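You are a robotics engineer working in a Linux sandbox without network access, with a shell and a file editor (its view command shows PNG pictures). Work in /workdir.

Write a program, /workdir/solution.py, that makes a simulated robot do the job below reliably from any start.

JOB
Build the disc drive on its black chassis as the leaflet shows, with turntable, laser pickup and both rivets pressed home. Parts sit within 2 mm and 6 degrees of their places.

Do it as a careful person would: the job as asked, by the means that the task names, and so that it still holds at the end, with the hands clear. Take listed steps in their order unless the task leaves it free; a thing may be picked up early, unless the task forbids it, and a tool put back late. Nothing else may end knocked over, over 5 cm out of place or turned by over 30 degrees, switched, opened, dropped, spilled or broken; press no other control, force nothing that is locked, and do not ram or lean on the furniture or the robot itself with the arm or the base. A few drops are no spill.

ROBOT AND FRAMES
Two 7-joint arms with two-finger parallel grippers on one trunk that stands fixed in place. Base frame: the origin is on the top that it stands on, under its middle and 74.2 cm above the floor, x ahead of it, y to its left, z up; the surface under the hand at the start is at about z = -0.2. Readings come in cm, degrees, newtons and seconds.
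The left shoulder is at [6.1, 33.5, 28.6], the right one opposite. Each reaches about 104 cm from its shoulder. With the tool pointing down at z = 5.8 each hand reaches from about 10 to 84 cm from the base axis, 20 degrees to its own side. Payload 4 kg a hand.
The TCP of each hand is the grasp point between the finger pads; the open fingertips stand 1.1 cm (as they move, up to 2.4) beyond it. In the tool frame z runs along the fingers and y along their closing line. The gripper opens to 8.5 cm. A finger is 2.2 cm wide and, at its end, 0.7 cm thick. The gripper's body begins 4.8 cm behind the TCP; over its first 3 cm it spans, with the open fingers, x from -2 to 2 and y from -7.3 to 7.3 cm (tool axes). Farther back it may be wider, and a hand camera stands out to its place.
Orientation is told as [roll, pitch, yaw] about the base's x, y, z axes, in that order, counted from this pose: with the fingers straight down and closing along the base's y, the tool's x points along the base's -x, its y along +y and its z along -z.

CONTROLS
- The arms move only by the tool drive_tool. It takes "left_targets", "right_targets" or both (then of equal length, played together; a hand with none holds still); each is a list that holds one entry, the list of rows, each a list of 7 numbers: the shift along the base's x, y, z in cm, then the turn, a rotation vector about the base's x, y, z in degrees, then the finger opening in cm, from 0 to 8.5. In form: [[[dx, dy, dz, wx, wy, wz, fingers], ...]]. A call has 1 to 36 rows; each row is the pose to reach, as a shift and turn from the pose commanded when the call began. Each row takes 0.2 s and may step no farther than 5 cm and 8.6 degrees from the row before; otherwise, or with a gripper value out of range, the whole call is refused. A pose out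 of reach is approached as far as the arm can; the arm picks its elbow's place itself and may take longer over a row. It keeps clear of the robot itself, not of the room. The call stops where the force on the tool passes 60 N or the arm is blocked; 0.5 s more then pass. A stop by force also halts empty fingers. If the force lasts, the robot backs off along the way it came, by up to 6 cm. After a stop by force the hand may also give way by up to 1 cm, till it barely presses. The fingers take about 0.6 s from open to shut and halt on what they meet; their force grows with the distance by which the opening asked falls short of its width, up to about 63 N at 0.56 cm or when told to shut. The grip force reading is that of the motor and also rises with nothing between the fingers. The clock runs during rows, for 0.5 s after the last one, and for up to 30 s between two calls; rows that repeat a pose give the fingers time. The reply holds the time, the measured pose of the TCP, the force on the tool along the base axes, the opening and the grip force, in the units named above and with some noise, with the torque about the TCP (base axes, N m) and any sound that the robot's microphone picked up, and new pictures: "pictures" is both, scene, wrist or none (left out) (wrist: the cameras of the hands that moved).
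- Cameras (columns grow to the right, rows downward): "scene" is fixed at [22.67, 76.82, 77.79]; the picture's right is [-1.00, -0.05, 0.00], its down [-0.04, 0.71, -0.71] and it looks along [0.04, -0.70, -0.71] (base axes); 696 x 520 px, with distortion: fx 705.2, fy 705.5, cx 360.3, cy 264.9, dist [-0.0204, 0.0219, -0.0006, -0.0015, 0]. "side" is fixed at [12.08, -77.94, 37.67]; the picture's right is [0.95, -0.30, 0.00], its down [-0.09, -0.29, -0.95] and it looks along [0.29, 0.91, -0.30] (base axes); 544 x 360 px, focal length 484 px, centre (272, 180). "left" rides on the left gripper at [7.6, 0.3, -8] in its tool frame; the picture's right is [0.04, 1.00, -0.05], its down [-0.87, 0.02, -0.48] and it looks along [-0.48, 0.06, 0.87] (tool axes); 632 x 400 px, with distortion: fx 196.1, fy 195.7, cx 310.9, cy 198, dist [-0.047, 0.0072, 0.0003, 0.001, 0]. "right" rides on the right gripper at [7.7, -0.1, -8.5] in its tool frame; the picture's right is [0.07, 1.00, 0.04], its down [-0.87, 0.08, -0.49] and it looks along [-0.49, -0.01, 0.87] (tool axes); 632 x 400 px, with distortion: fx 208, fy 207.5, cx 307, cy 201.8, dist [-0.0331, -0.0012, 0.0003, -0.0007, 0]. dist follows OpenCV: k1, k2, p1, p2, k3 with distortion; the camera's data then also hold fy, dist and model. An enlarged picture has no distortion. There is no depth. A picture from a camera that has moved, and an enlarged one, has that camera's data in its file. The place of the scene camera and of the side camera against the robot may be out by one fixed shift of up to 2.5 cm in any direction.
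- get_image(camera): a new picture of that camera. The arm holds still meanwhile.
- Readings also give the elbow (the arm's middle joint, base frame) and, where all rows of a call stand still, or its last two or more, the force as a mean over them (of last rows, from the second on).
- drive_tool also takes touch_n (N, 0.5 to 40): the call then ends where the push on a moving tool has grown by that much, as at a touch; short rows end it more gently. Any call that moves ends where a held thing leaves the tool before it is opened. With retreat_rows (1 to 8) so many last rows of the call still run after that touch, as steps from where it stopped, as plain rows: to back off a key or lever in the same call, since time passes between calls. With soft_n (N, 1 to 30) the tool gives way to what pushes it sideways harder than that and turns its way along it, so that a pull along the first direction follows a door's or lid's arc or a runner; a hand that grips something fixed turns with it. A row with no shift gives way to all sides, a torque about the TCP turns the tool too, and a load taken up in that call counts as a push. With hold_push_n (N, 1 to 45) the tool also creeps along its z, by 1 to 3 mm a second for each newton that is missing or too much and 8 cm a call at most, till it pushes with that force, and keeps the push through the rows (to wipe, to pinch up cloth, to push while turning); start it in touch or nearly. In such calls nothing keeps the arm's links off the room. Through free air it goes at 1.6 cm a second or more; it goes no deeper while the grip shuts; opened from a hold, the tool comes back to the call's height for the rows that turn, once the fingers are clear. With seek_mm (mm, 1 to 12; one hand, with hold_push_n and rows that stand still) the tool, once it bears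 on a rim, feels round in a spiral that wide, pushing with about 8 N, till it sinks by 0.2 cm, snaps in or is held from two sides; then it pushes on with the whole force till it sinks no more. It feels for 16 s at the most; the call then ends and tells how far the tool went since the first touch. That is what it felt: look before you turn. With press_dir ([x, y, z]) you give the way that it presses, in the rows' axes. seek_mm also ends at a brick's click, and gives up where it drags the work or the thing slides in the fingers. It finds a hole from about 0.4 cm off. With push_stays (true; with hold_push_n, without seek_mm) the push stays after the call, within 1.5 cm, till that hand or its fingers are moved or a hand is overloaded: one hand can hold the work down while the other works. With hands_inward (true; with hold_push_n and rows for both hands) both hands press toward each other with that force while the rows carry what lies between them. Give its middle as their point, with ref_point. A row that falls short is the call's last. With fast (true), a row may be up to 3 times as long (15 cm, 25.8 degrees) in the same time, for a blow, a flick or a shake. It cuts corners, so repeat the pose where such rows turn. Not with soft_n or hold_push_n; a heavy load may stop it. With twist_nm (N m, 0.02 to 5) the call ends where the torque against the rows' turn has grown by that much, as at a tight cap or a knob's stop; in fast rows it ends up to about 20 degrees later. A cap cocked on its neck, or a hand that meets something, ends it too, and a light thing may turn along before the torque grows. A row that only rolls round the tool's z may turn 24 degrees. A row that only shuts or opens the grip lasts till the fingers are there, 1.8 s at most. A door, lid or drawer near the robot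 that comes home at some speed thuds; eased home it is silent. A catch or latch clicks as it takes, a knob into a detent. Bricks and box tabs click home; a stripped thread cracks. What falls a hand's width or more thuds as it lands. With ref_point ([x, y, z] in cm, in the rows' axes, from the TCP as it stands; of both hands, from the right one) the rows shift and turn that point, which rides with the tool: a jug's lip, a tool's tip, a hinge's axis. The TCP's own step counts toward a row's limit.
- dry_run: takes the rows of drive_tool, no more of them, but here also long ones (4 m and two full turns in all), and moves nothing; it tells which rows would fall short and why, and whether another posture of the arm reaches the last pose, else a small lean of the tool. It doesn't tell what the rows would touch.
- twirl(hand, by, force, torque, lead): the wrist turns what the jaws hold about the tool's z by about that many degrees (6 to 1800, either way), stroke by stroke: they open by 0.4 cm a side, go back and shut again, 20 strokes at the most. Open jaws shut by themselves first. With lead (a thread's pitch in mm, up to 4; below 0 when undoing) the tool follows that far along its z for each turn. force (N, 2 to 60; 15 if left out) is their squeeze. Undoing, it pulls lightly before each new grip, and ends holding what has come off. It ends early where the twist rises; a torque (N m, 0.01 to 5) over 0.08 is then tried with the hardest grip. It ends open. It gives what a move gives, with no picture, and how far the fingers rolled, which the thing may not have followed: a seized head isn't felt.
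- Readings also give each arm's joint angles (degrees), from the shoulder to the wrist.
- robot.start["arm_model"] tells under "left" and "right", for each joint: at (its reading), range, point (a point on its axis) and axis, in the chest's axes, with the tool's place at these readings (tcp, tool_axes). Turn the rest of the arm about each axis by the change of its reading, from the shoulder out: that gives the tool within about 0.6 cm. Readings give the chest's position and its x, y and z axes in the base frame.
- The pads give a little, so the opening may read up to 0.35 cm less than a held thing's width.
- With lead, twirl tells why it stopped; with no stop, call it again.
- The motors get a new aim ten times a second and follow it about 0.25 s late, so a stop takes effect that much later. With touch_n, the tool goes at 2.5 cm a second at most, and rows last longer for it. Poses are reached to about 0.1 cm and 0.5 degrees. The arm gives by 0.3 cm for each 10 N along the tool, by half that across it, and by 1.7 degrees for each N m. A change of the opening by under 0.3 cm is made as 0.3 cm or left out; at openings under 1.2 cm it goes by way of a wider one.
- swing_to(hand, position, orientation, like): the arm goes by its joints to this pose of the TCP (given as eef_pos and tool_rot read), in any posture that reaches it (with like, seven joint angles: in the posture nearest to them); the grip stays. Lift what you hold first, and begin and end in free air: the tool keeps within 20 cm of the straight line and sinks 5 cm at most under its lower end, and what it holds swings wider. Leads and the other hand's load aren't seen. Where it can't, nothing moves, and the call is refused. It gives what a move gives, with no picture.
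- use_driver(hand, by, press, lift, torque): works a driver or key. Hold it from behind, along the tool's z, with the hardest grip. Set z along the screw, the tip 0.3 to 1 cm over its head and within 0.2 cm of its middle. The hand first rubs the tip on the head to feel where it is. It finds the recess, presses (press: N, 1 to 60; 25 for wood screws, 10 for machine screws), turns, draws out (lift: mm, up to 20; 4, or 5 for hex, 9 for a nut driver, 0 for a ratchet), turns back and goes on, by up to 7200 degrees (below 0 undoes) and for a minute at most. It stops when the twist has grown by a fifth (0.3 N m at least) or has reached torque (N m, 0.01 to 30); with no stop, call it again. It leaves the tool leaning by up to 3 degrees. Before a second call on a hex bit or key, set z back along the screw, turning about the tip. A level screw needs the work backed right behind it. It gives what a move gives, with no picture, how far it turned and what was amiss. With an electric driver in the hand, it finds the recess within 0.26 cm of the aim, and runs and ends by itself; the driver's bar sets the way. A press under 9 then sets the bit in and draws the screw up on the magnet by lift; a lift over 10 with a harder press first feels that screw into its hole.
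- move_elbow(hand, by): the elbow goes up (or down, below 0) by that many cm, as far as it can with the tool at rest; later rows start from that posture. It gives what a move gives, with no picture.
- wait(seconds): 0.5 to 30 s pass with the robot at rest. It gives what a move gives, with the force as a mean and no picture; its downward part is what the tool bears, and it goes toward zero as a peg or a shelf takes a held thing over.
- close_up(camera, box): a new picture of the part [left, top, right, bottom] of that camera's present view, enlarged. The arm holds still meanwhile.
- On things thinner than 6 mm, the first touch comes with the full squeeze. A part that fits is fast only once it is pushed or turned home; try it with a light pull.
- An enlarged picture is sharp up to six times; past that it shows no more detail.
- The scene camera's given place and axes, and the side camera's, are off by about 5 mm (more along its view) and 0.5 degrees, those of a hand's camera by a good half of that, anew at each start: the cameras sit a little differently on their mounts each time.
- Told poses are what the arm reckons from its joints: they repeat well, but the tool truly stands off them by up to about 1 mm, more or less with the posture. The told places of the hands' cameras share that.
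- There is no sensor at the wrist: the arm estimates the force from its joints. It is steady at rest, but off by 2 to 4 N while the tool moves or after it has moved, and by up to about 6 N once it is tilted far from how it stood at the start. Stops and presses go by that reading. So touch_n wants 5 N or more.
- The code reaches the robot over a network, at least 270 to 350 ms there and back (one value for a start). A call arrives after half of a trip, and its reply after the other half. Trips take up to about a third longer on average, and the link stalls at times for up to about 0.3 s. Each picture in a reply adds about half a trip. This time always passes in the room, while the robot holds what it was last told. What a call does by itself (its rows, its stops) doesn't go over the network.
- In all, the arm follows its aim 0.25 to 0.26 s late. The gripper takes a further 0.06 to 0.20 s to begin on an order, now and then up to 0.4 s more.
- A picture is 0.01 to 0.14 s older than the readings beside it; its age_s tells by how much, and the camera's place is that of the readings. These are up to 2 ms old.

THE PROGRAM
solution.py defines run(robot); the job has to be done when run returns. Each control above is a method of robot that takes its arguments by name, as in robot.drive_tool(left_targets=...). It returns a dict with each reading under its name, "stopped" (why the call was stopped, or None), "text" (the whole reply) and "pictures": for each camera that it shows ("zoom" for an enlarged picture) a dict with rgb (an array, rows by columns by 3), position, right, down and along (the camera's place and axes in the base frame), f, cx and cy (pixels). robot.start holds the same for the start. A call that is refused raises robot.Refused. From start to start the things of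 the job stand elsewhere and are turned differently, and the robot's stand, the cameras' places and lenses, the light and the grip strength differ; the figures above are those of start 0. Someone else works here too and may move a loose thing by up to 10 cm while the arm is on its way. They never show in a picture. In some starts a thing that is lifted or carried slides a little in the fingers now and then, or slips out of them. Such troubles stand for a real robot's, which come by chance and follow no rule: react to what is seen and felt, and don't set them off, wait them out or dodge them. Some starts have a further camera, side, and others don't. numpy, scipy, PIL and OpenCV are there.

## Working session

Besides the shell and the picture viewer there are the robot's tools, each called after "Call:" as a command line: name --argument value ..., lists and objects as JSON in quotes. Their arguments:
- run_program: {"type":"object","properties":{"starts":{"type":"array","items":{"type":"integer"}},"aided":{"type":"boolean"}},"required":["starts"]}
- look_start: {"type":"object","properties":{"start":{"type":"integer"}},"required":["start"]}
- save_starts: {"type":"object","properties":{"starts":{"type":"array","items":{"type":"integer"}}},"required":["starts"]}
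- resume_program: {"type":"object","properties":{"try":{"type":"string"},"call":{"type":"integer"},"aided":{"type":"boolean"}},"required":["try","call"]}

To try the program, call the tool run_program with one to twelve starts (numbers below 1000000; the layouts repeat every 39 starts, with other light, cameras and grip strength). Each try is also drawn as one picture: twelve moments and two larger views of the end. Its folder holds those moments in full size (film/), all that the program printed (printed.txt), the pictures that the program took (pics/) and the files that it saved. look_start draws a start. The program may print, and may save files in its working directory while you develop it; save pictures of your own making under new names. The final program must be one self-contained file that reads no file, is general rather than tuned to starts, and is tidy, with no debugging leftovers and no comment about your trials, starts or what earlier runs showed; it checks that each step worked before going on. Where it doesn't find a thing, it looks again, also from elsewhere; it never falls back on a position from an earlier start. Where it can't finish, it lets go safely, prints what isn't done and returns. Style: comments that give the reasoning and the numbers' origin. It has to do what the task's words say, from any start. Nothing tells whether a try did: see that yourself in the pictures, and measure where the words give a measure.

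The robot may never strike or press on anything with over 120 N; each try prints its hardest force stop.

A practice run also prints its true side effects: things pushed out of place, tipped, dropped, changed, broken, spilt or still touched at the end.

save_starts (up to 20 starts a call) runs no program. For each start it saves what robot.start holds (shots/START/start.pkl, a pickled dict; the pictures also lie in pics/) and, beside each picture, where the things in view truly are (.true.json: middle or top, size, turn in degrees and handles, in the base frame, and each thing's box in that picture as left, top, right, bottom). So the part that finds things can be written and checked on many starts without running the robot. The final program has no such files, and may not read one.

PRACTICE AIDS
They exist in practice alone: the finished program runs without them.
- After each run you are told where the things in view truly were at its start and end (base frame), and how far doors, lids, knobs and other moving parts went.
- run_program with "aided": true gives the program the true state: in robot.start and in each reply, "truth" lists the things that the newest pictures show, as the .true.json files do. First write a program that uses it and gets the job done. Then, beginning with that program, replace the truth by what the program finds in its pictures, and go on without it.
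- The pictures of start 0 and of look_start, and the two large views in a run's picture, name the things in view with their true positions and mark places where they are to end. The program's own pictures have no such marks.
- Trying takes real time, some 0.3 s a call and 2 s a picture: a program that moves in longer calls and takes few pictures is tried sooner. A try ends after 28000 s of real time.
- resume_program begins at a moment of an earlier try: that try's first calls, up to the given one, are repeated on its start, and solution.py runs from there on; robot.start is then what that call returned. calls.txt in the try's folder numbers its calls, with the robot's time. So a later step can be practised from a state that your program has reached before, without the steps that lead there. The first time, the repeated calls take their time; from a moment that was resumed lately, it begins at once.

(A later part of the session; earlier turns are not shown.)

```bash
cd /workdir; mkdir -p dev view; cat > dev/sum.py <<'E'
import pickle,json,glob,numpy as np
for s in range(40):
    st=pickle.load(open(f'shots/{s}/start.pkl','rb'))
    T={}
    for f in glob.glob(f'shots/{s}/pics/*.true.json'):
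        for t in json.load(open(f))['things']:
            T[(t['name'],tuple(t['centre']))]=t
    print('==',s,list(st['pictures']),'L',st['left_eef_pos'],st['left_tool_rot'],'R',st['right_eef_pos'],st['right_tool_rot'],'scene',st['pictures']['scene']['position'],st['pictures']['scene']['f'],st['pictures']['scene']['rgb'].shape, st['pictures']['right']['f'],st['pictures']['left']['f'],len(T))
    if s<6:
      for k in sorted(T):
        t=T[k];print('   ',t['name'],t['centre'],t['size'],t['yaw'],t['tilt'],t['foot_top_z'])
    else:
      for k in sorted(T):
        t=T[k]
        if t['name'] in('drive chassis','teal job board') or (t['tilt']!=0 and t['name']!='push rivet') or (t['tilt']!=90 and t['name']=='push rivet'):print('   ',t['name'],t['centre'],t['size'],t['yaw'],t['tilt'],t['foot_top_z'])
E
python3 dev/sum.py
```

```text
== 0 ['scene', 'right', 'left', 'side'] L [45.1, 49.42, 30.86] [0.1, 0.0, -0.1] R [37.53, 2.51, 27.36] [0.0, 0.0, 0.0] scene [22.67 76.82 77.79] 705.2 (520, 696, 3) 208.0 196.1 16
    belt pulley [30.7, -13.2, 1.9] [4.1, 4.1, 2.4] -170.0 0 [0.7, 3.1]
    clamp bridge [24.0, -14.7, 1.3] [4.7, 13.3, 1.2] -172.0 0 [0.7, 1.9]
    disc clamper [31.2, 27.2, 1.8] [3.7, 3.7, 2.1] 114.0 0 [0.7, 2.9]
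    disc turntable [25.8, -26.9, 1.4] [3.0, 3.0, 1.4] -98.0 0 [0.7, 2.1]
    double gear [46.0, -2.2, 2.0] [4.3, 4.3, 2.6] -60.0 0 [0.7, 3.3]
    drive chassis [33.7, 4.3, 4.0] [24.1, 15.7, 6.4] -84.0 0 [0.7, 7.2]
    large gear [41.5, 33.5, 1.8] [5.0, 5.0, 2.0] -75.0 0 [0.7, 2.8]
    laser pickup [22.2, 2.5, 1.5] [2.6, 3.2, 1.5] -2.0 0 [0.7, 2.3]
    motor frame [42.1, -16.7, 1.7] [12.0, 6.1, 1.9] 55.0 0 [0.7, 2.7]
    push rivet [16.3, 5.1, 1.4] [1.4, 1.4, 2.5] -78.0 90 [0.6, 2.3]
    push rivet [22.9, 27.0, 1.4] [1.4, 1.4, 2.5] 33.0 90 [0.6, 2.3]
    rubber damper [18.3, 30.4, 1.5] [1.7, 1.7, 1.5] 94.0 0 [0.7, 2.3]
    rubber damper [20.7, 20.9, 1.5] [1.7, 1.7, 1.5] 179.0 0 [0.7, 2.3]
    rubber damper [25.7, 31.8, 1.5] [1.7, 1.7, 1.5] -30.0 0 [0.7, 2.3]
    rubber damper [27.1, 28.9, 1.5] [1.7, 1.7, 1.5] -1.0 0 [0.7, 2.3]
    teal job board [32.7, 4.1, 1.2] [62.3, 31.8, 2.8] -84.0 0 [-0.2, 2.6]
== 1 ['scene', 'right', 'left', 'side'] L [45.25, 30.14, 29.62] [0.0, -0.1, 0.1] R [36.6, -8.67, 34.22] [0.0, 0.0, 0.0] scene [-8.11 41.89 82.43] 676.8 (520, 696, 3) 158.6 161.5 16
    belt pulley [42.7, 5.7, 1.0] [3.6, 3.6, 2.1] 135.0 0 [-0.1, 2.0]
    clamp bridge [22.8, -27.4, 0.5] [4.2, 11.8, 1.0] -177.0 0 [-0.1, 1.0]
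    disc clamper [19.0, 6.2, 0.5] [3.2, 3.2, 1.9] 33.0 31 [-1.5, 2.4]
    disc turntable [27.6, -28.2, 0.6] [2.7, 2.7, 1.2] 103.0 0 [-0.1, 1.2]
    double gear [32.9, 11.5, 1.1] [3.8, 3.8, 2.3] -55.0 0 [-0.1, 2.2]
    drive chassis [33.9, -9.1, 2.8] [21.2, 13.8, 5.7] -94.0 0 [-0.1, 5.6]
    large gear [46.6, 16.7, 0.8] [4.4, 4.4, 1.8] -18.0 0 [-0.1, 1.7]
    laser pickup [15.1, -38.4, -0.2] [2.3, 2.8, 1.3] 54.0 0 [-0.9, 0.4]
    motor frame [37.4, -27.5, 0.8] [10.6, 5.4, 1.7] 138.0 0 [-0.1, 1.6]
    push rivet [16.3, -20.5, -0.3] [1.2, 1.2, 2.2] -141.0 90 [-0.9, 0.3]
    push rivet [37.2, 16.7, 0.6] [1.2, 1.2, 2.2] -174.0 90 [-0.1, 1.2]
    rubber damper [19.7, 22.3, -0.3] [1.5, 1.5, 1.3] -6.0 0 [-0.9, 0.4]
    rubber damper [25.5, 18.9, 0.6] [1.5, 1.5, 1.3] -8.0 0 [-0.1, 1.3]
    rubber damper [27.0, 10.8, 0.6] [1.5, 1.5, 1.3] 13.0 0 [-0.1, 1.3]
    rubber damper [50.5, 14.6, -0.3] [1.5, 1.5, 1.3] -47.0 0 [-0.9, 0.4]
    teal job board [33.0, -9.0, 0.3] [55.0, 28.1, 2.5] -94.0 0 [-0.9, 1.5]
== 2 ['scene', 'right', 'left', 'side'] L [41.84, 19.07, 33.73] [0.0, 0.0, 0.0] R [48.9, -23.7, 27.24] [0.0, 0.0, 0.0] scene [-20.88  38.93  65.35] 691.3 (520, 696, 3) 187.3 190.1 16
    belt pulley [36.1, -0.9, 1.3] [3.8, 3.8, 2.2] 106.0 0 [0.2, 2.4]
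    clamp bridge [24.7, -33.8, 0.7] [4.4, 12.3, 1.1] -179.0 0 [0.2, 1.3]
    disc clamper [26.0, 0.7, 1.2] [3.4, 3.4, 2.0] -61.0 0 [0.2, 2.2]
    disc drive leaflet [61.6, -17.9, 12.4] [41.5, 19.0, 26.2] -94.0 0 [-0.7, 25.5]
    disc turntable [20.1, -21.7, 0.8] [2.8, 2.8, 1.3] -52.0 0 [0.2, 1.5]
    double gear [42.1, 1.3, 1.4] [4.0, 4.0, 2.4] -15.0 0 [0.2, 2.6]
    drive chassis [35.8, -17.4, 3.2] [22.2, 14.4, 5.9] -92.0 0 [0.2, 6.1]
    large gear [48.9, 9.2, 1.1] [4.6, 4.6, 1.9] 55.0 0 [0.2, 2.1]
    laser pickup [30.1, -37.3, 0.9] [2.4, 3.0, 1.4] -48.0 0 [0.2, 1.6]
    motor frame [41.6, -38.9, 1.1] [11.1, 5.6, 1.8] -36.0 0 [0.2, 2.0]
    push rivet [17.5, -7.6, -0.1] [1.3, 1.3, 2.3] -36.0 90 [-0.9, 0.8]
    push rivet [20.0, 3.2, 0.4] [1.3, 1.3, 2.3] -18.0 180 [-0.7, 1.6]
    rubber damper [27.1, 7.0, 0.9] [1.6, 1.6, 1.4] 49.0 0 [0.2, 1.6]
    rubber damper [30.0, -4.0, 0.9] [1.6, 1.6, 1.4] -77.0 0 [0.2, 1.6]
    rubber damper [31.1, 12.9, 0.0] [1.6, 1.6, 1.4] -59.0 0 [-0.7, 0.7]
    rubber damper [40.6, 8.2, 0.9] [1.6, 1.6, 1.4] -88.0 0 [0.2, 1.6]
== 3 ['scene', 'right', 'left', 'side'] L [41.55, 43.27, 34.42] [0.1, -0.2, 0.0] R [37.57, 1.66, 31.46] [0.0, 0.0, 0.0] scene [-21.96 -33.78  80.26] 551.9 (520, 696, 3) 185.4 244.6 16
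    belt pulley [16.0, 3.5, 1.8] [3.8, 3.8, 2.2] 128.0 0 [0.7, 2.9]
    clamp bridge [18.0, -13.5, 1.2] [4.4, 12.4, 1.1] -178.0 0 [0.7, 1.8]
    disc clamper [31.4, 18.9, 1.7] [3.4, 3.4, 2.0] -13.0 0 [0.7, 2.7]
    disc drive leaflet [55.5, 2.7, 13.7] [44.3, 20.3, 28.0] -92.0 0 [-0.2, 27.7]
    disc turntable [27.3, -19.6, 1.3] [2.8, 2.8, 1.3] -129.0 0 [0.7, 2.0]
    double gear [40.3, 19.9, 1.9] [4.0, 4.0, 2.4] 71.0 0 [0.7, 3.1]
    drive chassis [29.4, 3.6, 3.7] [22.4, 14.6, 6.0] -92.0 0 [0.7, 6.7]
    large gear [38.2, 29.2, 1.6] [4.6, 4.6, 1.9] 146.0 0 [0.7, 2.6]
    laser pickup [12.2, 11.6, 0.9] [2.4, 3.0, 1.4] -54.0 15 [-0.2, 2.1]
    motor frame [34.5, -14.7, 1.6] [11.2, 5.7, 1.8] 87.0 0 [0.7, 2.5]
    push rivet [10.9, -17.7, 0.4] [1.3, 1.3, 2.3] -124.0 90 [-0.4, 1.2]
    push rivet [19.1, 16.5, 1.3] [1.3, 1.3, 2.3] -99.0 90 [0.7, 2.0]
    rubber damper [13.5, 35.2, 0.5] [1.6, 1.6, 1.4] 54.0 0 [-0.2, 1.2]
    rubber damper [16.6, 32.4, 1.4] [1.6, 1.6, 1.4] -163.0 0 [0.7, 2.1]
    rubber damper [19.9, 21.1, 1.4] [1.6, 1.6, 1.4] -44.0 0 [0.7, 2.1]
    rubber damper [23.7, 34.7, 0.5] [1.6, 1.6, 1.4] 123.0 0 [-0.2, 1.2]
== 4 ['scene', 'right', 'left', 'side'] L [52.96, 46.81, 30.58] [0.0, 0.0, 0.0] R [45.26, -8.05, 29.59] [0.0, 0.0, 0.0] scene [14.98 87.22 66.79] 557.9 (520, 696, 3) 158.7 221.6 16
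    belt pulley [32.5, 19.0, 1.2] [3.6, 3.6, 2.1] 20.0 0 [0.2, 2.3]
    clamp bridge [22.0, -18.4, 0.7] [4.1, 11.6, 1.0] 179.0 0 [0.2, 1.2]
    disc clamper [20.4, -2.5, 1.1] [3.2, 3.2, 1.9] 26.0 0 [0.2, 2.1]
    disc drive leaflet [58.0, 2.1, 12.2] [40.6, 18.6, 25.6] -87.0 0 [-0.7, 25.0]
    disc turntable [29.8, -21.6, 0.8] [2.6, 2.6, 1.2] 174.0 0 [0.2, 1.4]
    double gear [39.2, 15.2, 1.3] [3.8, 3.8, 2.3] 78.0 0 [0.2, 2.4]
    drive chassis [32.5, -0.3, 3.0] [21.0, 13.7, 5.6] -88.0 0 [0.2, 5.8]
    large gear [38.7, 21.1, 1.1] [4.4, 4.4, 1.8] 139.0 0 [0.2, 2.0]
    laser pickup [33.1, -15.4, 0.9] [2.3, 2.8, 1.3] 108.0 0 [0.2, 1.5]
    motor frame [42.3, -19.3, 1.0] [10.5, 5.4, 1.7] -86.0 0 [0.2, 1.9]
    push rivet [17.9, 22.1, 0.8] [1.2, 1.2, 2.2] -18.0 90 [0.2, 1.4]
    push rivet [20.9, -10.8, 0.8] [1.2, 1.2, 2.2] -127.0 90 [0.2, 1.4]
    rubber damper [15.5, 27.2, 0.0] [1.5, 1.5, 1.3] 150.0 0 [-0.7, 0.7]
    rubber damper [17.8, 17.6, 0.8] [1.5, 1.5, 1.3] 46.0 0 [0.2, 1.5]
    rubber damper [26.5, 16.2, 0.8] [1.5, 1.5, 1.3] -124.0 0 [0.2, 1.5]
    rubber damper [27.1, 22.7, 0.8] [1.5, 1.5, 1.3] -90.0 0 [0.2, 1.5]
== 5 ['scene', 'right', 'left', 'side'] L [50.37, 48.52, 31.95] [0.0, 0.0, 0.0] R [37.54, -3.19, 29.93] [0.1, -0.1, 0.0] scene [28.68 85.18 70.94] 691.3 (520, 696, 3) 168.3 200.1 16
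    belt pulley [17.3, -5.9, 1.3] [3.6, 3.6, 2.1] 85.0 0 [0.2, 2.3]
    clamp bridge [20.0, -20.5, 0.7] [4.2, 11.8, 1.0] 176.0 0 [0.2, 1.3]
    disc clamper [41.2, 8.9, 1.2] [3.2, 3.2, 1.9] -106.0 0 [0.2, 2.1]
    disc drive leaflet [55.5, -9.3, 12.2] [40.6, 18.6, 25.6] -93.0 0 [-0.6, 25.0]
    disc turntable [28.8, -33.8, 0.0] [2.7, 2.7, 1.2] 150.0 0 [-0.6, 0.6]
    double gear [41.0, 16.9, 1.4] [3.9, 3.9, 2.3] 175.0 0 [0.2, 2.5]
    drive chassis [30.5, -3.1, 3.1] [21.3, 13.9, 5.7] -94.0 0 [0.2, 5.9]
    large gear [44.1, 21.4, 1.1] [4.4, 4.4, 1.8] -73.0 0 [0.2, 2.0]
    laser pickup [25.2, -27.6, 0.9] [2.3, 2.9, 1.4] 178.0 0 [0.2, 1.6]
    motor frame [35.0, -24.7, 1.1] [10.7, 5.4, 1.7] -108.0 0 [0.2, 1.9]
    push rivet [12.9, -16.2, 0.4] [1.2, 1.2, 2.2] 74.0 180 [-0.6, 1.5]
    push rivet [29.9, 12.8, 0.8] [1.2, 1.2, 2.2] 174.0 90 [0.2, 1.5]
    rubber damper [21.3, 16.1, 0.9] [1.5, 1.5, 1.3] 12.0 0 [0.2, 1.5]
    rubber damper [25.5, 15.2, 0.9] [1.5, 1.5, 1.3] 67.0 0 [0.2, 1.5]
    rubber damper [29.1, 20.2, 0.9] [1.5, 1.5, 1.3] -173.0 0 [0.2, 1.5]
    rubber damper [32.2, 25.8, 0.0] [1.5, 1.5, 1.3] -141.0 0 [-0.6, 0.7]
== 6 ['scene', 'right', 'left', 'side'] L [53.98, 5.92, 31.54] [0.0, 0.0, -0.1] R [45.66, -29.52, 28.07] [0.1, -0.1, -0.1] scene [-2.87 33.5  78.71] 635.5 (520, 696, 3) 198.5 191.2 16
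    drive chassis [35.3, -15.5, 3.6] [22.3, 14.5, 6.0] -91.0 0 [0.6, 6.6]
== 7 ['scene', 'right', 'left', 'side'] L [47.34, 36.32, 25.72] [0.0, -0.1, -0.1] R [37.36, -4.99, 30.73] [-0.1, 0.0, -0.1] scene [ 42.81 -65.8   58.71] 638.4 (520, 696, 3) 244.7 203.6 16
    drive chassis [36.2, 2.3, 4.0] [23.6, 15.4, 6.3] -96.0 0 [0.9, 7.2]
    teal job board [35.1, 2.4, 1.3] [61.0, 31.1, 2.7] -96.0 0 [-0.1, 2.6]
== 8 ['scene', 'right', 'left', 'side'] L [52.09, 54.42, 27.91] [0.0, 0.0, 0.0] R [45.45, -7.0, 25.07] [0.0, 0.0, 0.0] scene [15.57 92.21 63.56] 657.1 (520, 696, 3) 203.3 189.5 16
    disc turntable [36.5, -32.7, 0.8] [2.9, 2.9, 1.4] 128.0 29 [-0.8, 2.3]
    drive chassis [35.7, -1.7, 3.5] [23.3, 15.2, 6.2] -85.0 0 [0.4, 6.7]
== 9 ['scene', 'right', 'left', 'side'] L [54.21, 50.69, 24.98] [0.0, 0.0, 0.0] R [37.56, -1.56, 33.87] [0.0, 0.0, 0.0] scene [ -9.71   2.67 103.88] 685.9 (520, 696, 3) 164.3 205.1 16
    drive chassis [35.9, -1.3, 3.6] [22.6, 14.7, 6.0] -85.0 0 [0.6, 6.6]
    large gear [39.5, 30.0, 1.1] [4.7, 4.7, 1.9] 122.0 14 [-0.5, 2.8]
    laser pickup [21.4, -33.1, 0.8] [2.4, 3.0, 1.4] -10.0 18 [-0.4, 2.0]
    teal job board [34.9, -1.3, 1.0] [58.5, 29.8, 2.6] -85.0 0 [-0.4, 2.3]
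== 10 ['scene', 'right', 'left', 'side'] L [41.56, 19.61, 32.85] [0.0, 0.0, 0.0] R [42.61, -17.34, 29.47] [0.0, 0.0, 0.0] scene [-13.92  29.44  81.6 ] 666.0 (520, 696, 3) 187.1 186.8 16
    drive chassis [37.2, -14.7, 3.7] [22.2, 14.5, 5.9] -87.0 0 [0.7, 6.7]
    large gear [47.7, 16.7, 1.2] [4.6, 4.6, 1.9] 152.0 12 [-0.3, 2.8]
    push rivet [20.4, -3.4, 0.8] [1.3, 1.3, 2.3] 126.0 112 [-0.4, 2.0]
== 11 ['scene', 'right', 'left', 'side'] L [37.94, 58.06, 35.33] [0.1, 0.0, 0.0] R [37.47, 3.23, 30.47] [0.0, 0.0, 0.0] scene [ 9.97 85.12 75.36] 710.3 (520, 696, 3) 177.3 207.3 16
    drive chassis [34.3, 6.3, 3.2] [22.6, 14.7, 6.1] -87.0 0 [0.2, 6.2]
    rubber damper [15.2, 28.5, 0.1] [1.6, 1.6, 1.4] 92.0 90 [-1.1, 1.2]
    teal job board [33.3, 6.3, 0.6] [58.5, 29.9, 2.6] -87.0 0 [-0.7, 1.9]
== 12 ['scene', 'right', 'left', 'side'] L [41.15, 43.22, 31.17] [0.0, -0.2, -0.2] R [37.55, -2.37, 34.74] [0.0, 0.0, 0.0] scene [ 9.83 74.73 68.1 ] 658.6 (520, 696, 3) 184.4 196.2 16
    drive chassis [35.8, -3.3, 2.9] [22.0, 14.4, 5.9] -84.0 0 [0.0, 5.9]
    teal job board [34.8, -3.4, 0.4] [57.0, 29.1, 2.6] -84.0 0 [-0.9, 1.7]
== 13 ['scene', 'right', 'left', 'side'] L [42.9, 16.54, 34.67] [0.0, 0.0, 0.1] R [44.75, -30.82, 32.77] [0.0, -0.1, 0.0] scene [39.8  63.32 62.26] 610.8 (520, 696, 3) 200.4 219.1 16
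    green signal plug [40.2, -48.0, 0.5] [1.1, 1.1, 4.8] 109.0 90 [0.0, 1.0]
== 14 ['scene', 'right', 'left', 'side'] L [52.5, 37.1, 24.88] [0.0, 0.0, 0.0] R [44.56, -11.39, 29.7] [0.0, -0.1, 0.0] scene [36.63 69.79 75.33] 699.3 (520, 696, 3) 280.8 185.5 16
    drive chassis [31.6, -4.9, 3.2] [23.3, 15.2, 6.2] -97.0 0 [0.0, 6.3]
== 15 ['scene', 'right', 'left', 'side'] L [40.11, 22.48, 28.62] [-0.1, 0.0, 0.1] R [45.03, -9.28, 25.84] [0.0, 0.0, 0.1] scene [ 22.96 -68.24  72.16] 638.8 (520, 696, 3) 267.6 190.8 16
    drive chassis [35.8, -0.5, 3.9] [24.0, 15.7, 6.4] -84.0 0 [0.7, 7.1]
== 16 ['scene', 'right', 'left', 'side'] L [47.97, 44.01, 33.59] [0.0, -0.1, 0.0] R [37.38, -4.44, 33.13] [0.1, 0.0, 0.0] scene [26.93 81.18 69.33] 680.6 (520, 696, 3) 304.0 173.8 16
    disc turntable [29.6, -31.0, 0.9] [2.9, 2.9, 1.4] 74.0 27 [-0.5, 2.3]
    drive chassis [33.3, 0.2, 3.7] [23.3, 15.2, 6.2] -87.0 0 [0.6, 6.8]
    teal job board [32.3, 0.2, 1.0] [60.2, 30.7, 2.7] -87.0 0 [-0.4, 2.3]
== 17 ['scene', 'right', 'left', 'side'] L [42.35, 18.09, 25.98] [0.0, 0.0, 0.1] R [42.87, -16.56, 27.29] [0.0, -0.1, 0.1] scene [  3.1  -78.06  58.5 ] 662.9 (520, 696, 3) 179.4 163.6 16
    disc turntable [35.5, -41.3, 0.8] [2.9, 2.9, 1.4] 145.0 38 [-1.0, 2.6]
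    drive chassis [33.7, -10.2, 3.4] [23.5, 15.3, 6.3] -93.0 0 [0.3, 6.6]
    push rivet [17.0, -5.2, 0.4] [1.4, 1.4, 2.4] -170.0 116 [-0.8, 1.7]
== 18 ['scene', 'right', 'left', 'side'] L [44.71, 54.01, 27.33] [0.0, 0.0, 0.0] R [37.62, -0.21, 31.83] [0.0, 0.0, 0.0] scene [23.38 79.75 78.77] 698.3 (520, 696, 3) 176.6 197.3 16
    drive chassis [36.2, -1.9, 3.5] [22.1, 14.4, 5.9] -84.0 0 [0.5, 6.5]
    large gear [44.2, 29.9, 1.0] [4.6, 4.6, 1.9] -174.0 12 [-0.4, 2.4]
    teal job board [35.2, -2.0, 0.9] [57.3, 29.3, 2.6] -84.0 0 [-0.4, 2.2]
== 19 ['scene', 'right', 'left', 'side'] L [53.87, 7.39, 30.99] [0.0, 0.0, 0.0] R [45.92, -40.84, 29.95] [0.0, 0.0, 0.0] scene [-3.31 42.95 67.64] 572.2 (520, 696, 3) 172.4 184.6 16
    disc turntable [28.5, -42.7, 0.7] [2.7, 2.7, 1.3] 159.0 23 [-0.6, 2.0]
    green signal plug [38.9, -58.6, 0.2] [1.2, 1.1, 4.9] 87.0 90 [-0.4, 0.8]
== 20 ['scene', 'right', 'left', 'side'] L [45.68, 42.98, 24.58] [0.0, 0.0, 0.0] R [37.61, -0.81, 24.29] [0.0, 0.0, 0.0] scene [23.27 72.19 75.44] 637.9 (520, 696, 3) 159.3 202.4 16
    disc clamper [18.7, -26.3, 0.1] [3.4, 3.4, 2.0] 100.0 5 [-1.0, 1.3]
    drive chassis [34.8, 3.8, 3.0] [22.5, 14.7, 6.0] -91.0 0 [-0.1, 6.0]
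    teal job board [33.8, 3.9, 0.3] [58.3, 29.8, 2.6] -91.0 0 [-1.0, 1.6]
== 21 ['scene', 'right', 'left', 'side'] L [45.48, 29.79, 33.85] [0.0, -0.2, -0.1] R [36.7, -8.2, 32.79] [0.0, 0.0, 0.0] scene [-7.86 35.05 87.1 ] 608.9 (520, 696, 3) 177.9 159.6 16
    drive chassis [35.9, -2.7, 3.4] [24.2, 15.8, 6.5] -84.0 0 [0.2, 6.7]
    teal job board [34.8, -2.9, 0.6] [62.6, 32.0, 2.8] -84.0 0 [-0.8, 2.0]
== 22 ['scene', 'right', 'left', 'side'] L [52.49, 43.2, 30.31] [0.0, 0.0, -0.1] R [36.33, -9.72, 34.58] [0.0, 0.0, 0.0] scene [  9.84  -2.16 104.48] 673.1 (520, 696, 3) 179.0 217.7 16
    drive chassis [35.8, -7.1, 3.3] [23.1, 15.0, 6.2] -93.0 0 [0.2, 6.4]
    rubber damper [53.2, 16.8, 0.1] [1.6, 1.6, 1.4] 88.0 90 [-0.9, 1.0]
    teal job board [34.8, -7.0, 0.6] [59.7, 30.5, 2.7] -93.0 0 [-0.7, 2.0]
== 23 ['scene', 'right', 'left', 'side'] L [42.91, 16.58, 25.91] [0.0, 0.0, 0.0] R [42.71, -16.85, 26.64] [0.0, 0.0, 0.1] scene [-13.14  32.82  78.17] 639.9 (520, 696, 3) 179.2 194.4 16
    disc turntable [23.5, -45.0, 0.8] [2.7, 2.7, 1.2] -168.0 22 [-0.4, 2.0]
    drive chassis [30.0, -16.9, 3.5] [21.2, 13.8, 5.7] -96.0 0 [0.6, 6.3]
    large gear [45.7, 9.6, 1.4] [4.4, 4.4, 1.8] -25.0 21 [-0.3, 3.1]
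== 24 ['scene', 'right', 'left', 'side'] L [48.15, 55.08, 31.72] [0.0, 0.0, 0.0] R [37.57, 1.74, 35.34] [0.0, 0.0, 0.0] scene [-15.9   17.62 105.25] 640.0 (520, 696, 3) 157.9 237.7 16
    disc turntable [26.6, -31.1, 0.7] [2.6, 2.6, 1.2] -35.0 27 [-0.7, 2.0]
    drive chassis [33.4, -4.0, 3.2] [20.7, 13.5, 5.6] -95.0 0 [0.4, 5.9]
    laser pickup [18.4, -2.0, 0.9] [2.2, 2.8, 1.3] -46.0 24 [-0.4, 2.2]
    rubber damper [29.5, 25.0, 0.3] [1.5, 1.5, 1.3] -4.0 90 [-0.7, 1.3]
== 25 ['scene', 'right', 'left', 'side'] L [39.26, 48.93, 30.92] [0.0, 0.0, 0.0] R [37.63, 1.45, 33.8] [0.0, -0.1, 0.0] scene [ 51.13 -61.55  62.03] 598.5 (520, 696, 3) 203.4 202.2 16
    drive chassis [31.1, 3.3, 3.4] [23.8, 15.5, 6.4] -92.0 0 [0.2, 6.6]
== 26 ['scene', 'right', 'left', 'side'] L [37.59, 1.51, 25.52] [0.0, 0.0, 0.0] R [41.21, -35.49, 30.4] [0.0, 0.0, 0.0] scene [64.24 57.53 36.34] 672.2 (520, 696, 3) 153.0 183.7 16
    drive chassis [35.8, -17.5, 3.1] [21.6, 14.1, 5.8] -93.0 0 [0.2, 6.0]
    laser pickup [18.3, -26.2, 0.5] [2.3, 2.9, 1.4] 134.0 15 [-0.6, 1.6]
    teal job board [34.9, -17.4, 0.6] [56.0, 28.6, 2.5] -93.0 0 [-0.6, 1.9]
== 27 ['scene', 'right', 'left', 'side'] L [48.83, 23.95, 32.75] [0.0, -0.1, 0.0] R [44.44, -11.74, 31.84] [0.0, 0.0, 0.0] scene [49.39 67.27 60.01] 590.7 (520, 696, 3) 221.4 183.8 16
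    drive chassis [35.4, -1.3, 3.3] [21.1, 13.7, 5.6] -84.0 0 [0.5, 6.1]
== 28 ['scene', 'right', 'left', 'side'] L [51.33, 36.06, 25.15] [0.0, -0.1, 0.0] R [45.19, -8.67, 32.46] [0.0, 0.0, 0.0] scene [38.11 74.19 58.58] 696.7 (520, 696, 3) 192.7 184.0 16
    drive chassis [36.3, -1.5, 3.2] [23.2, 15.1, 6.2] -90.0 0 [0.1, 6.3]
    push rivet [19.6, -16.5, 0.2] [1.3, 1.3, 2.4] 175.0 116 [-1.1, 1.5]
== 29 ['scene', 'right', 'left', 'side'] L [44.24, 12.53, 31.29] [0.0, 0.0, 0.0] R [40.83, -21.32, 34.94] [0.0, -0.1, 0.0] scene [-20.87  41.3   60.85] 705.2 (520, 696, 3) 180.6 181.9 16
    drive chassis [35.8, -15.5, 3.8] [22.5, 14.7, 6.0] -90.0 0 [0.7, 6.8]
    rubber damper [45.8, 15.3, 0.6] [1.6, 1.6, 1.4] 178.0 90 [-0.3, 1.6]
== 30 ['scene', 'right', 'left', 'side'] L [37.8, 26.24, 31.92] [0.0, -0.1, 0.0] R [37.62, -0.81, 34.54] [0.0, 0.0, 0.0] scene [11.46 17.98 97.89] 588.5 (520, 696, 3) 314.7 190.1 16
    drive chassis [34.5, 3.6, 3.6] [21.5, 14.0, 5.7] -84.0 0 [0.8, 6.5]
    large gear [41.3, 34.4, 1.2] [4.4, 4.4, 1.8] 27.0 12 [-0.2, 2.7]
    rubber damper [23.8, 31.5, 0.7] [1.5, 1.5, 1.3] -174.0 90 [-0.2, 1.6]
    teal job board [33.5, 3.5, 1.1] [55.6, 28.4, 2.5] -84.0 0 [-0.1, 2.4]
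== 31 ['scene', 'right', 'left', 'side'] L [43.31, 15.51, 31.8] [0.0, 0.0, 0.1] R [49.62, -22.34, 27.75] [0.0, -0.1, 0.0] scene [21.93 56.08 62.2 ] 626.1 (520, 696, 3) 184.7 191.6 16
    drive chassis [35.1, -14.7, 3.8] [23.0, 15.0, 6.2] -92.0 0 [0.8, 6.9]
    laser pickup [35.0, -45.7, 1.1] [2.5, 3.1, 1.5] -2.0 22 [-0.2, 2.4]
== 32 ['scene', 'right', 'left', 'side'] L [45.5, 6.58, 25.15] [0.0, 0.0, 0.1] R [36.16, -28.47, 33.61] [0.0, -0.1, -0.1] scene [-24.78  57.86  79.22] 719.4 (520, 696, 3) 173.7 186.9 16
    drive chassis [37.2, -26.4, 3.2] [21.7, 14.1, 5.8] -83.0 0 [0.3, 6.1]
    teal job board [36.2, -26.5, 0.7] [56.1, 28.6, 2.5] -83.0 0 [-0.6, 1.9]
== 33 ['scene', 'right', 'left', 'side'] L [51.89, 27.65, 25.93] [0.0, 0.1, -0.1] R [44.74, -10.56, 28.73] [0.0, -0.1, 0.0] scene [-10.81  47.36  75.07] 698.3 (520, 696, 3) 177.7 188.2 16
    drive chassis [35.6, -14.2, 3.4] [20.8, 13.6, 5.6] -89.0 0 [0.6, 6.2]
== 34 ['scene', 'right', 'left', 'side'] L [45.0, 9.47, 28.09] [0.0, 0.0, -0.1] R [37.53, -26.6, 34.0] [0.0, 0.0, 0.0] scene [-2.49 32.58 67.94] 604.6 (520, 696, 3) 184.6 177.5 16
    drive chassis [36.2, -24.9, 2.9] [22.0, 14.4, 5.9] -84.0 0 [-0.1, 5.8]
    rubber damper [38.0, 5.6, -0.2] [1.6, 1.6, 1.4] -172.0 90 [-1.1, 0.8]
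    teal job board [35.2, -25.0, 0.3] [57.0, 29.1, 2.6] -84.0 0 [-0.9, 1.6]
== 35 ['scene', 'right', 'left', 'side'] L [56.39, 43.01, 25.42] [0.0, 0.0, 0.0] R [45.23, -8.18, 29.12] [0.0, 0.0, 0.0] scene [32.47 83.11 67.66] 604.0 (520, 696, 3) 171.1 184.4 16
    disc clamper [18.5, -6.0, 1.2] [3.3, 3.3, 1.9] -55.0 29 [-0.8, 3.2]
    drive chassis [34.9, -5.0, 3.6] [21.6, 14.1, 5.8] -92.0 0 [0.7, 6.5]
== 36 ['scene', 'right', 'left', 'side'] L [43.32, 15.44, 27.15] [0.0, 0.0, -0.1] R [42.58, -17.25, 27.27] [0.0, 0.0, 0.0] scene [32.57 65.67 50.45] 685.0 (520, 696, 3) 182.1 193.5 16
    disc clamper [14.4, -11.8, 1.1] [3.5, 3.5, 2.0] 133.0 34 [-1.1, 3.2]
    drive chassis [31.4, -13.4, 3.5] [22.8, 14.8, 6.1] -96.0 0 [0.5, 6.6]
    large gear [49.8, 14.1, 1.1] [4.7, 4.7, 1.9] -94.0 15 [-0.5, 2.6]
== 37 ['scene', 'right', 'left', 'side'] L [45.7, 29.5, 32.79] [0.0, -0.1, 0.0] R [45.55, -6.42, 29.05] [0.0, 0.0, -0.1] scene [-4.69 44.07 80.45] 639.4 (520, 696, 3) 160.2 230.8 16
    drive chassis [36.6, -12.2, 3.8] [24.2, 15.8, 6.5] -88.0 0 [0.6, 7.1]
    large gear [50.4, 17.3, 1.6] [5.0, 5.0, 2.1] -14.0 1 [0.5, 2.7]
== 38 ['scene', 'right', 'left', 'side'] L [47.29, 35.08, 28.75] [0.1, -0.1, -0.1] R [44.92, -9.99, 25.68] [0.0, -0.1, -0.1] scene [ 35.45 -66.78  63.39] 584.5 (520, 696, 3) 234.1 166.2 16
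    drive chassis [36.9, -5.1, 2.8] [21.8, 14.2, 5.8] -97.0 0 [-0.1, 5.7]
    rubber damper [40.4, 24.4, -0.2] [1.6, 1.6, 1.4] -6.0 90 [-1.1, 0.7]
== 39 ['scene', 'right', 'left', 'side'] L [37.81, 54.15, 35.98] [0.0, 0.0, 0.0] R [37.35, 4.58, 28.61] [0.0, 0.0, 0.0] scene [12.41 70.46 86.89] 733.9 (520, 696, 3) 158.2 172.1 16
    drive chassis [33.7, 4.3, 4.0] [24.1, 15.7, 6.4] -84.0 0 [0.7, 7.2]
    teal job board [32.7, 4.1, 1.2] [62.3, 31.8, 2.8] -84.0 0 [-0.2, 2.6]
```

```bash
cd /workdir; python3 -c "
import pickle,numpy as np,cv2
ims=[pickle.load(open(f'shots/{s}/start.pkl','rb'))['pictures']['scene']['rgb'] for s in range(6)]
ims=[cv2.resize(i,(696,520)) for i in ims]
m=np.vstack([np.hstack(ims[:3]),np.hstack(ims[3:])])
cv2.imwrite('view/m.png',m[...,::-1])
"
```

```text
(no output)
```

View /workdir/view/m.png

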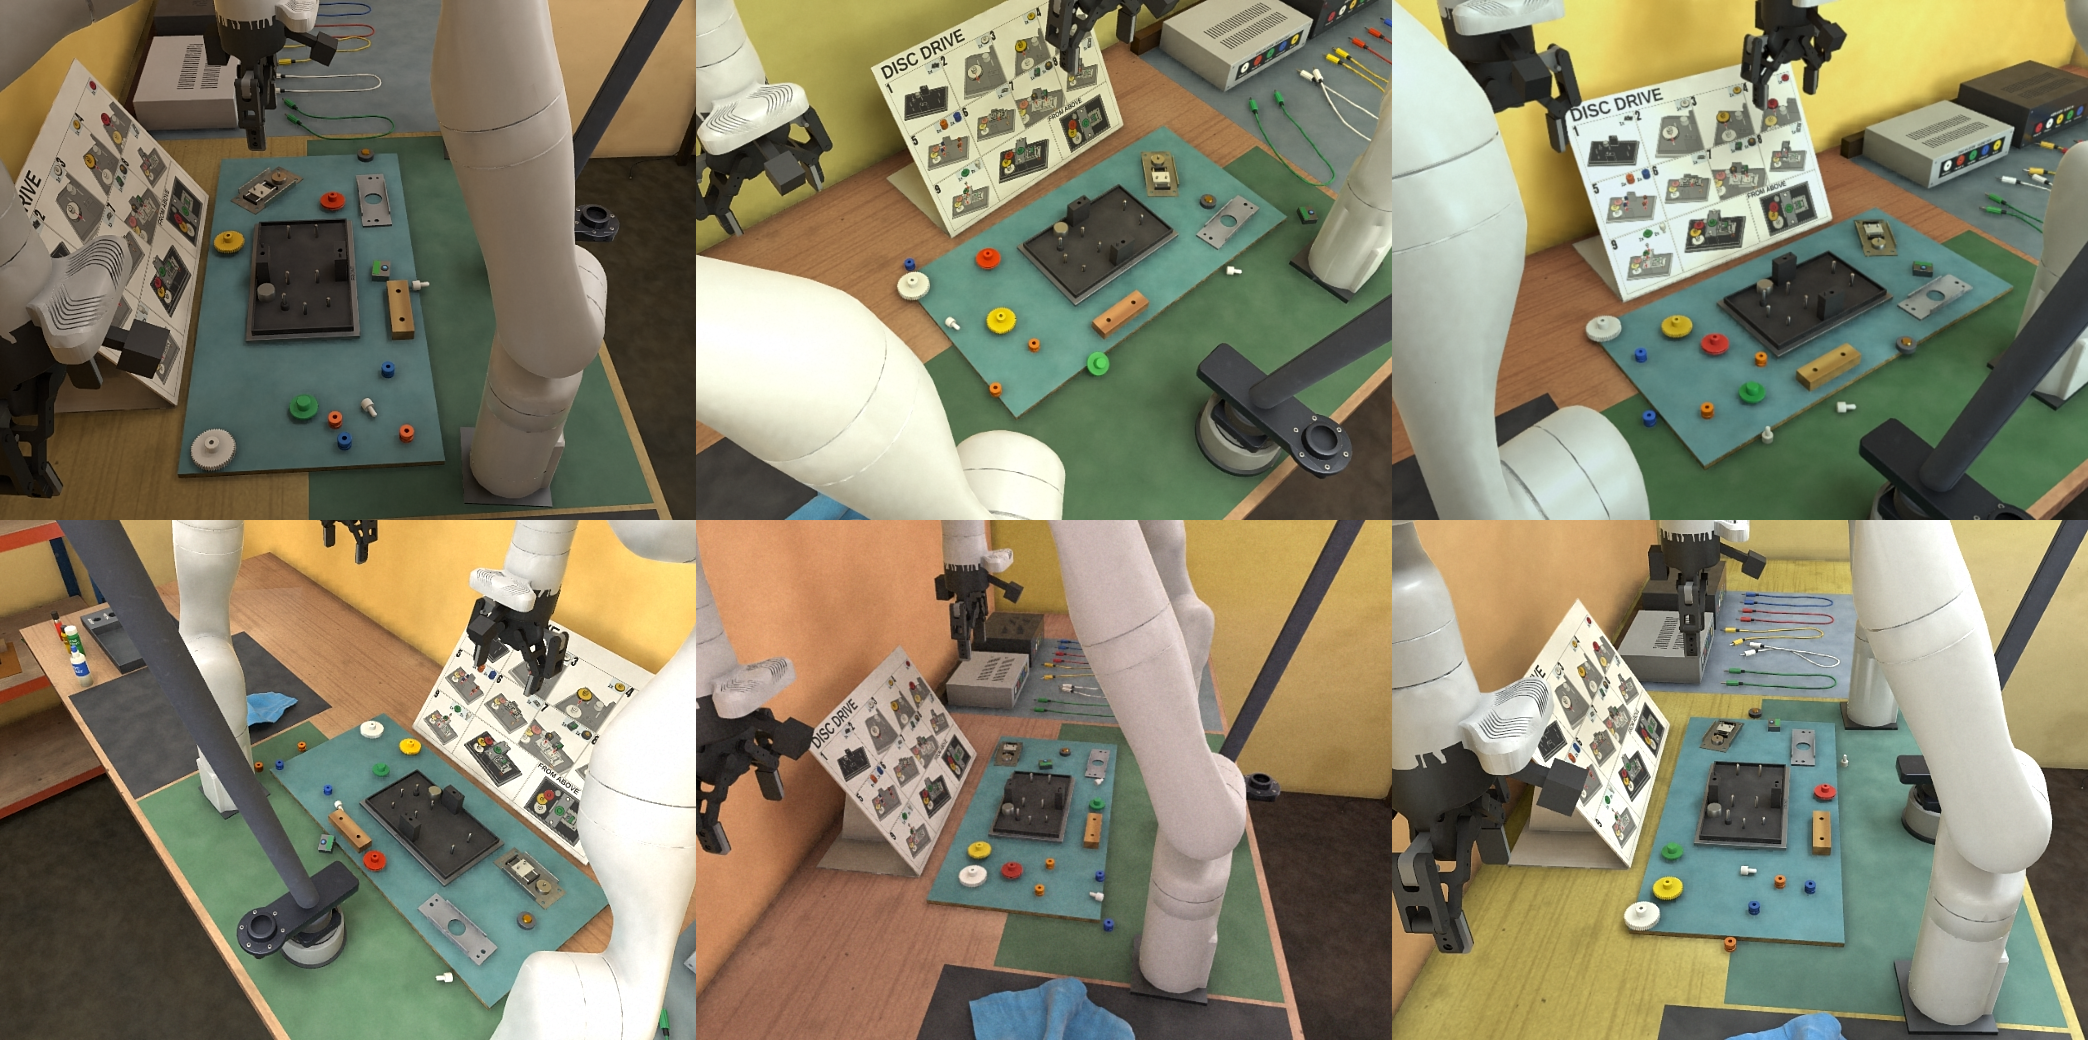

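```bash
cd /workdir; cat > solution.py <<'E'
import numpy as np, pickle, time
def run(robot):
    s=robot.start
    print(s.get('truth'))
    r=robot.drive_tool(right_targets=[[[0,-4*i,1*i,0,0,0,8.5] for i in range(1,8)]],left_targets=[[[0,4*i,1*i,0,0,0,8.5] for i in range(1,8)]],pictures='scene')
    print(r['text']); print([k for k in r])
    for box in ([160,50,480,310],[170,110,290,200],[260,90,380,180],[320,70,440,160],[180,160,300,250],[260,140,380,230],[340,120,460,210],[200,210,320,300],[270,190,390,280],[340,160,460,250]):
        t=time.time()
        r=robot.close_up(camera='scene',box=box)
        print(time.time()-t,r['text'],{k:(v if k!='rgb' else v.shape) for k,v in r['pictures']['zoom'].items()})
E
```

```text
(no output)
```

Call:
run_program --starts '[2]' --aided true

```text
start 2: the program ran to its end; ended at 8 s after 11 calls; force stops 0; side effects: none; picture: runs/003_start2/film.png
truly, at the start (base frame, cm): rubber damper middle [31.1, 12.9, 0.0], turned -59.0 degrees; rubber damper middle [40.6, 8.2, 0.9], turned -88.0 degrees; rubber damper middle [27.1, 7.0, 0.9], turned 49.0 degrees; rubber damper middle [30.0, -4.0, 0.9], turned -77.0 degrees; motor frame middle [41.6, -38.9, 1.1], turned -36.0 degrees; large gear middle [48.9, 9.2, 1.1], turned 55.0 degrees; double gear middle [42.1, 1.3, 1.4], turned -15.0 degrees; belt pulley middle [36.1, -0.9, 1.3], turned 106.0 degrees; clamp bridge middle [24.7, -33.8, 0.7], turned -179.0 degrees; disc clamper middle [26.0, 0.7, 1.2], turned -61.0 degrees; laser pickup middle [30.1, -37.3, 0.9], turned -48.0 degrees; disc turntable middle [20.1, -21.7, 0.8], turned -52.0 degrees; push rivet middle [20.0, 3.2, 0.4], turned -18.0 degrees; push rivet middle [17.5, -7.6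, -0.1], turned -36.0 degrees; disc drive leaflet middle [61.6, -17.9, 12.4], turned -94.0 degrees; drive chassis middle [35.8, -17.4, 3.2], turned -92.0 degrees
truly, at the end (base frame, cm): rubber damper middle [31.1, 12.9, 0.0], turned -59.0 degrees; rubber damper middle [40.6, 8.2, 0.9], turned -88.0 degrees; rubber damper middle [27.1, 7.0, 0.9], turned 49.0 degrees; rubber damper middle [30.0, -4.0, 0.9], turned -77.0 degrees; motor frame middle [41.6, -38.9, 1.1], turned -36.0 degrees; large gear middle [48.9, 9.2, 1.1], turned 55.0 degrees; double gear middle [42.1, 1.3, 1.4], turned -15.0 degrees; belt pulley middle [36.1, -0.9, 1.3], turned 106.0 degrees; clamp bridge middle [24.7, -33.8, 0.7], turned -179.0 degrees; disc clamper middle [26.0, 0.7, 1.2], turned -61.0 degrees; laser pickup middle [30.1, -37.3, 0.9], turned -48.0 degrees; disc turntable middle [20.1, -21.7, 0.8], turned -52.0 degrees; push rivet middle [20.0, 3.2, 0.4], turned -18.0 degrees; push rivet middle [17.5, -7.6, -0.1], turned -36.0 degrees; small disc player middle [55.9, -72.6, 2.6], turned -92.0 degrees; green signal plug middle [35.0, -62.9, -0.2], turned 119.0 degrees
n': array([-20.88,  38.93,  65.35]), 'right': array([-0.6203, -0.7844,  0.    ]), 'down': array([-0.4539,  0.359 , -0.8155]), 'along': array([ 0.6397, -0.5059, -0.5787]), 'f': 3979.0, 'cx': 499.2, 'cy': 1001.0, 'age_s': 0.04, 'rgb': (517, 696, 3)}
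0.6206600666046143 5.76 times; it has an f, cx and cy of its own {'position': array([-20.88,  38.93,  65.35]), 'right': array([-0.6203, -0.7844,  0.    ]), 'down': array([-0.4539,  0.359 , -0.8155]), 'along': array([ 0.6397, -0.5059, -0.5787]), 'f': 3982.6, 'cx': 154.3, 'cy': 1116.5, 'age_s': 0.034, 'rgb': (517, 696, 3)}
0.7618534564971924 5.75 times; it has an f, cx and cy of its own {'position': array([-20.88,  38.93,  65.35]), 'right': array([-0.6203, -0.7844,  0.    ]), 'down': array([-0.4539,  0.359 , -0.8155]), 'along': array([ 0.6397, -0.5059, -0.5787]), 'f': 3975.4, 'cx': 959.1, 'cy': 598.7, 'age_s': 0.024, 'rgb': (517, 696, 3)}
0.6935272216796875 5.76 times; it has an f, cx and cy of its own {'position': array([-20.88,  38.93,  65.35]), 'right': array([-0.6203, -0.7844,  0.    ]), 'down': array([-0.4539,  0.359 , -0.8155]), 'along': array([ 0.6397, -0.5059, -0.5787]), 'f': 3979.0, 'cx': 499.5, 'cy': 713.8, 'age_s': 0.052, 'rgb': (517, 696, 3)}
0.7786843776702881 5.76 times; it has an f, cx and cy of its own {'position': array([-20.88,  38.93,  65.35]), 'right': array([-0.6203, -0.7844,  0.    ]), 'down': array([-0.4539,  0.359 , -0.8155]), 'along': array([ 0.6397, -0.5059, -0.5787]), 'f': 3979.0, 'cx': 39.6, 'cy': 828.7, 'age_s': 0.055, 'rgb': (517, 696, 3)}
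0.8895668983459473 5.75 times; it has an f, cx and cy of its own {'position': array([-20.88,  38.93,  65.35]), 'right': array([-0.6203, -0.7844,  0.    ]), 'down': array([-0.4539,  0.359 , -0.8155]), 'along': array([ 0.6397, -0.5059, -0.5787]), 'f': 3975.4, 'cx': 844.3, 'cy': 311.3, 'age_s': 0.05, 'rgb': (517, 696, 3)}
0.7751598358154297 5.75 times; it has an f, cx and cy of its own {'position': array([-20.88,  38.93,  65.35]), 'right': array([-0.6203, -0.7844,  0.    ]), 'down': array([-0.4539,  0.359 , -0.8155]), 'along': array([ 0.6397, -0.5059, -0.5787]), 'f': 3975.4, 'cx': 441.7, 'cy': 426.1, 'age_s': 0.053, 'rgb': (517, 696, 3)}
0.7470760345458984 5.75 times; it has an f, cx and cy of its own {'position': array([-20.88,  38.93,  65.35]), 'right': array([-0.6203, -0.7844,  0.    ]), 'down': array([-0.4539,  0.359 , -0.8155]), 'along': array([ 0.6397, -0.5059, -0.5787]), 'f': 3975.4, 'cx': 39.3, 'cy': 598.7, 'age_s': 0.024, 'rgb': (517, 696, 3)}
```

```bash
cd /workdir; ls runs/003_start2 runs/003_start2/pics; head -c 5000 runs/003_start2/printed.txt | tail -c 2600; cat runs/003_start2/calls.txt
```

```text
runs/003_start2:
calls.txt
film
film.png
pics
printed.txt
solution.py

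runs/003_start2/pics:
000_left.json
000_left.png
000_right.json
000_right.png
000_scene.json
000_scene.png
000_side.json
000_side.png
001_scene.json
001_scene.png
002_zoom.json
002_zoom.png
003_zoom.json
003_zoom.png
004_zoom.json
004_zoom.png
005_zoom.json
005_zoom.png
006_zoom.json
006_zoom.png
007_zoom.json
007_zoom.png
008_zoom.json
008_zoom.png
009_zoom.json
009_zoom.png
010_zoom.json
010_zoom.png
011_zoom.json
011_zoom.png
_eef_pos: [48.89, -51.57, 34.24]
right_tool_rot: [0.0, 0.0, 0.0]
right_force: [-0.1, -1.1, 0.7]
right_torque: [0.22, 0.01, -0.04]
right_width: 8.51
right_gripper_force: 0.1
right_joint angles: [-59.4, 36.7, -71.2, 71.6, 34.6, 94.0, 175.2]
right_elbow: [17.7, -54.7, 62.7]
left joints allow a turn about the tool's z of: [20.0, -360.0]
right joints allow a turn about the tool's z of: [360.0, -20.0]
chest position: [-0.02, 0.02, 28.55]
chest axes: [[1.0, 0.0, 0.0], [0.0, 1.0, 0.0], [0.0, 0.0, 1.0]]
['stopped', 'text', 'clock', 'left_eef_pos', 'left_tool_rot', 'left_force', 'left_torque', 'left_width', 'left_gripper_force', 'left_joint angles', 'left_elbow', 'right_eef_pos', 'right_tool_rot', 'right_force', 'right_torque', 'right_width', 'right_gripper_force', 'right_joint angles', 'right_elbow', "left joints allow a turn about the tool's z of", "right joints allow a turn about the tool's z of", 'chest position', 'chest axes', 'truth', 'pictures']
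0.8042306900024414 1.99 times; it has an f, cx and cy of its own {'position': array([-20.88,  38.93,  65.35]), 'right': array([-0.6203, -0.7844,  0.    ]), 'down': array([-0.4539,  0.359 , -0.8155]), 'along': array([ 0.6397, -0.5059, -0.5787]), 'f': 1378.0, 'cx': 400.4, 'cy': 426.0, 'age_s': 0.045, 'rgb': (517, 696, 3)}
0.677607536315918 5.76 times; it has an f, cx and cy of its own {'position': array([-20.88,  38.93,  65.35]), 'right': array([-0.6203, -0.7844,  0.    ]), 'down': array([-0.4539,  0.359 , -0.8155]), 'along': array([ 0.6397, -0.5059, -0.5787]), 'f': 3979.0, 'cx': 1017.2, 'cy': 886.0, 'age_s': 0.049, 'rgb': (517, 696, 3)}
0.6663520336151123 5.76 times; it has an f, cx and cy of its own {'position': array([-20.88,  38.93,  65.35]), 'right': array([-0.6203, -0.7844,  0.    ]), 'down': array([-0.4539,  0.359 , -0.8155]), 'along': array([ 0.6397, -0.5059, -0.5787]), 'f': 3979.0, 'cx': 499.2, 'cy': 1001.0, 'age_s': 0.04, 'rgb': (517, 696, 3)}
0.6206600666046143 5.76 times; it has an f, cx and cy of its own {'position': array([-20.88,  38.93,  65.35]), 'right': array([-0.6203, -0.7844,  0.    ]), 'down': array([-0.4539,  0.359 , -0.8155]), 'along': array([ 0.6397, -0.5059, -0.5787]), 'f': 3982.6, 'cx': 154.3, 'cy': 1116.5, 'age_s': 0.034, 'rgb': (517, 696, 3)}
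0.7618534564971924 5.75 times; it has an f, cx and cy of its own {'position': array([-20.88,  38.93,  65.35]), 'right': array([-0.6203, -0.7844,  0.    ]), 'down': array([-0.4539,  0.359 , -0.8155]), 'along': array([ 0.6397, -0.5059, -0.5787]), 'f': 3975.4, 'cx': 959.1, 'cy': 598.7, 'age_s': 0.024, 'rgb': (517, 696, 3)}
0.6935272216796875 5.76 times; i1 3.3 s drive_tool
2 3.7 s close_up
3 4.2 s close_up
4 4.7 s close_up
5 5.2 s close_up
6 5.7 s close_up
7 6.1 s close_up
8 6.6 s close_up
9 7.1 s close_up
10 7.6 s close_up
11 8.1 s close_up
```

```bash
cd /workdir; cat > dev/mont.py <<'E'
import sys,cv2,numpy as np
# usage: mont.py out cols width files...
out,cols,w=sys.argv[1],int(sys.argv[2]),int(sys.argv[3])
ims=[cv2.imread(f) for f in sys.argv[4:]]
names=sys.argv[4:]
h=int(round(w*ims[0].shape[0]/ims[0].shape[1]))
def fit(i,n):
    s=min(w/i.shape[1],h/i.shape[0]); j=cv2.resize(i,None,fx=s,fy=s,interpolation=cv2.INTER_AREA if s<1 else cv2.INTER_CUBIC)
    o=np.zeros((h,w,3),np.uint8); o[:min(h,j.shape[0]),:min(w,j.shape[1])]=j[:h,:w]
    cv2.putText(o,n.split('/')[-1].rsplit('.',1)[0],(2,12),0,0.4,(255,0,255),1); return o
ims=[fit(i,n) for i,n in zip(ims,names)]
while len(ims)%cols: ims.append(np.zeros_like(ims[0]))
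cv2.imwrite(out,np.vstack([np.hstack(ims[i:i+cols]) for i in range(0,len(ims),cols)]))
E
python3 dev/mont.py view/m.png 3 660 runs/003_start2/pics/00[3-9]_zoom.png runs/003_start2/pics/01*_zoom.png
```

```text
(no output)
```

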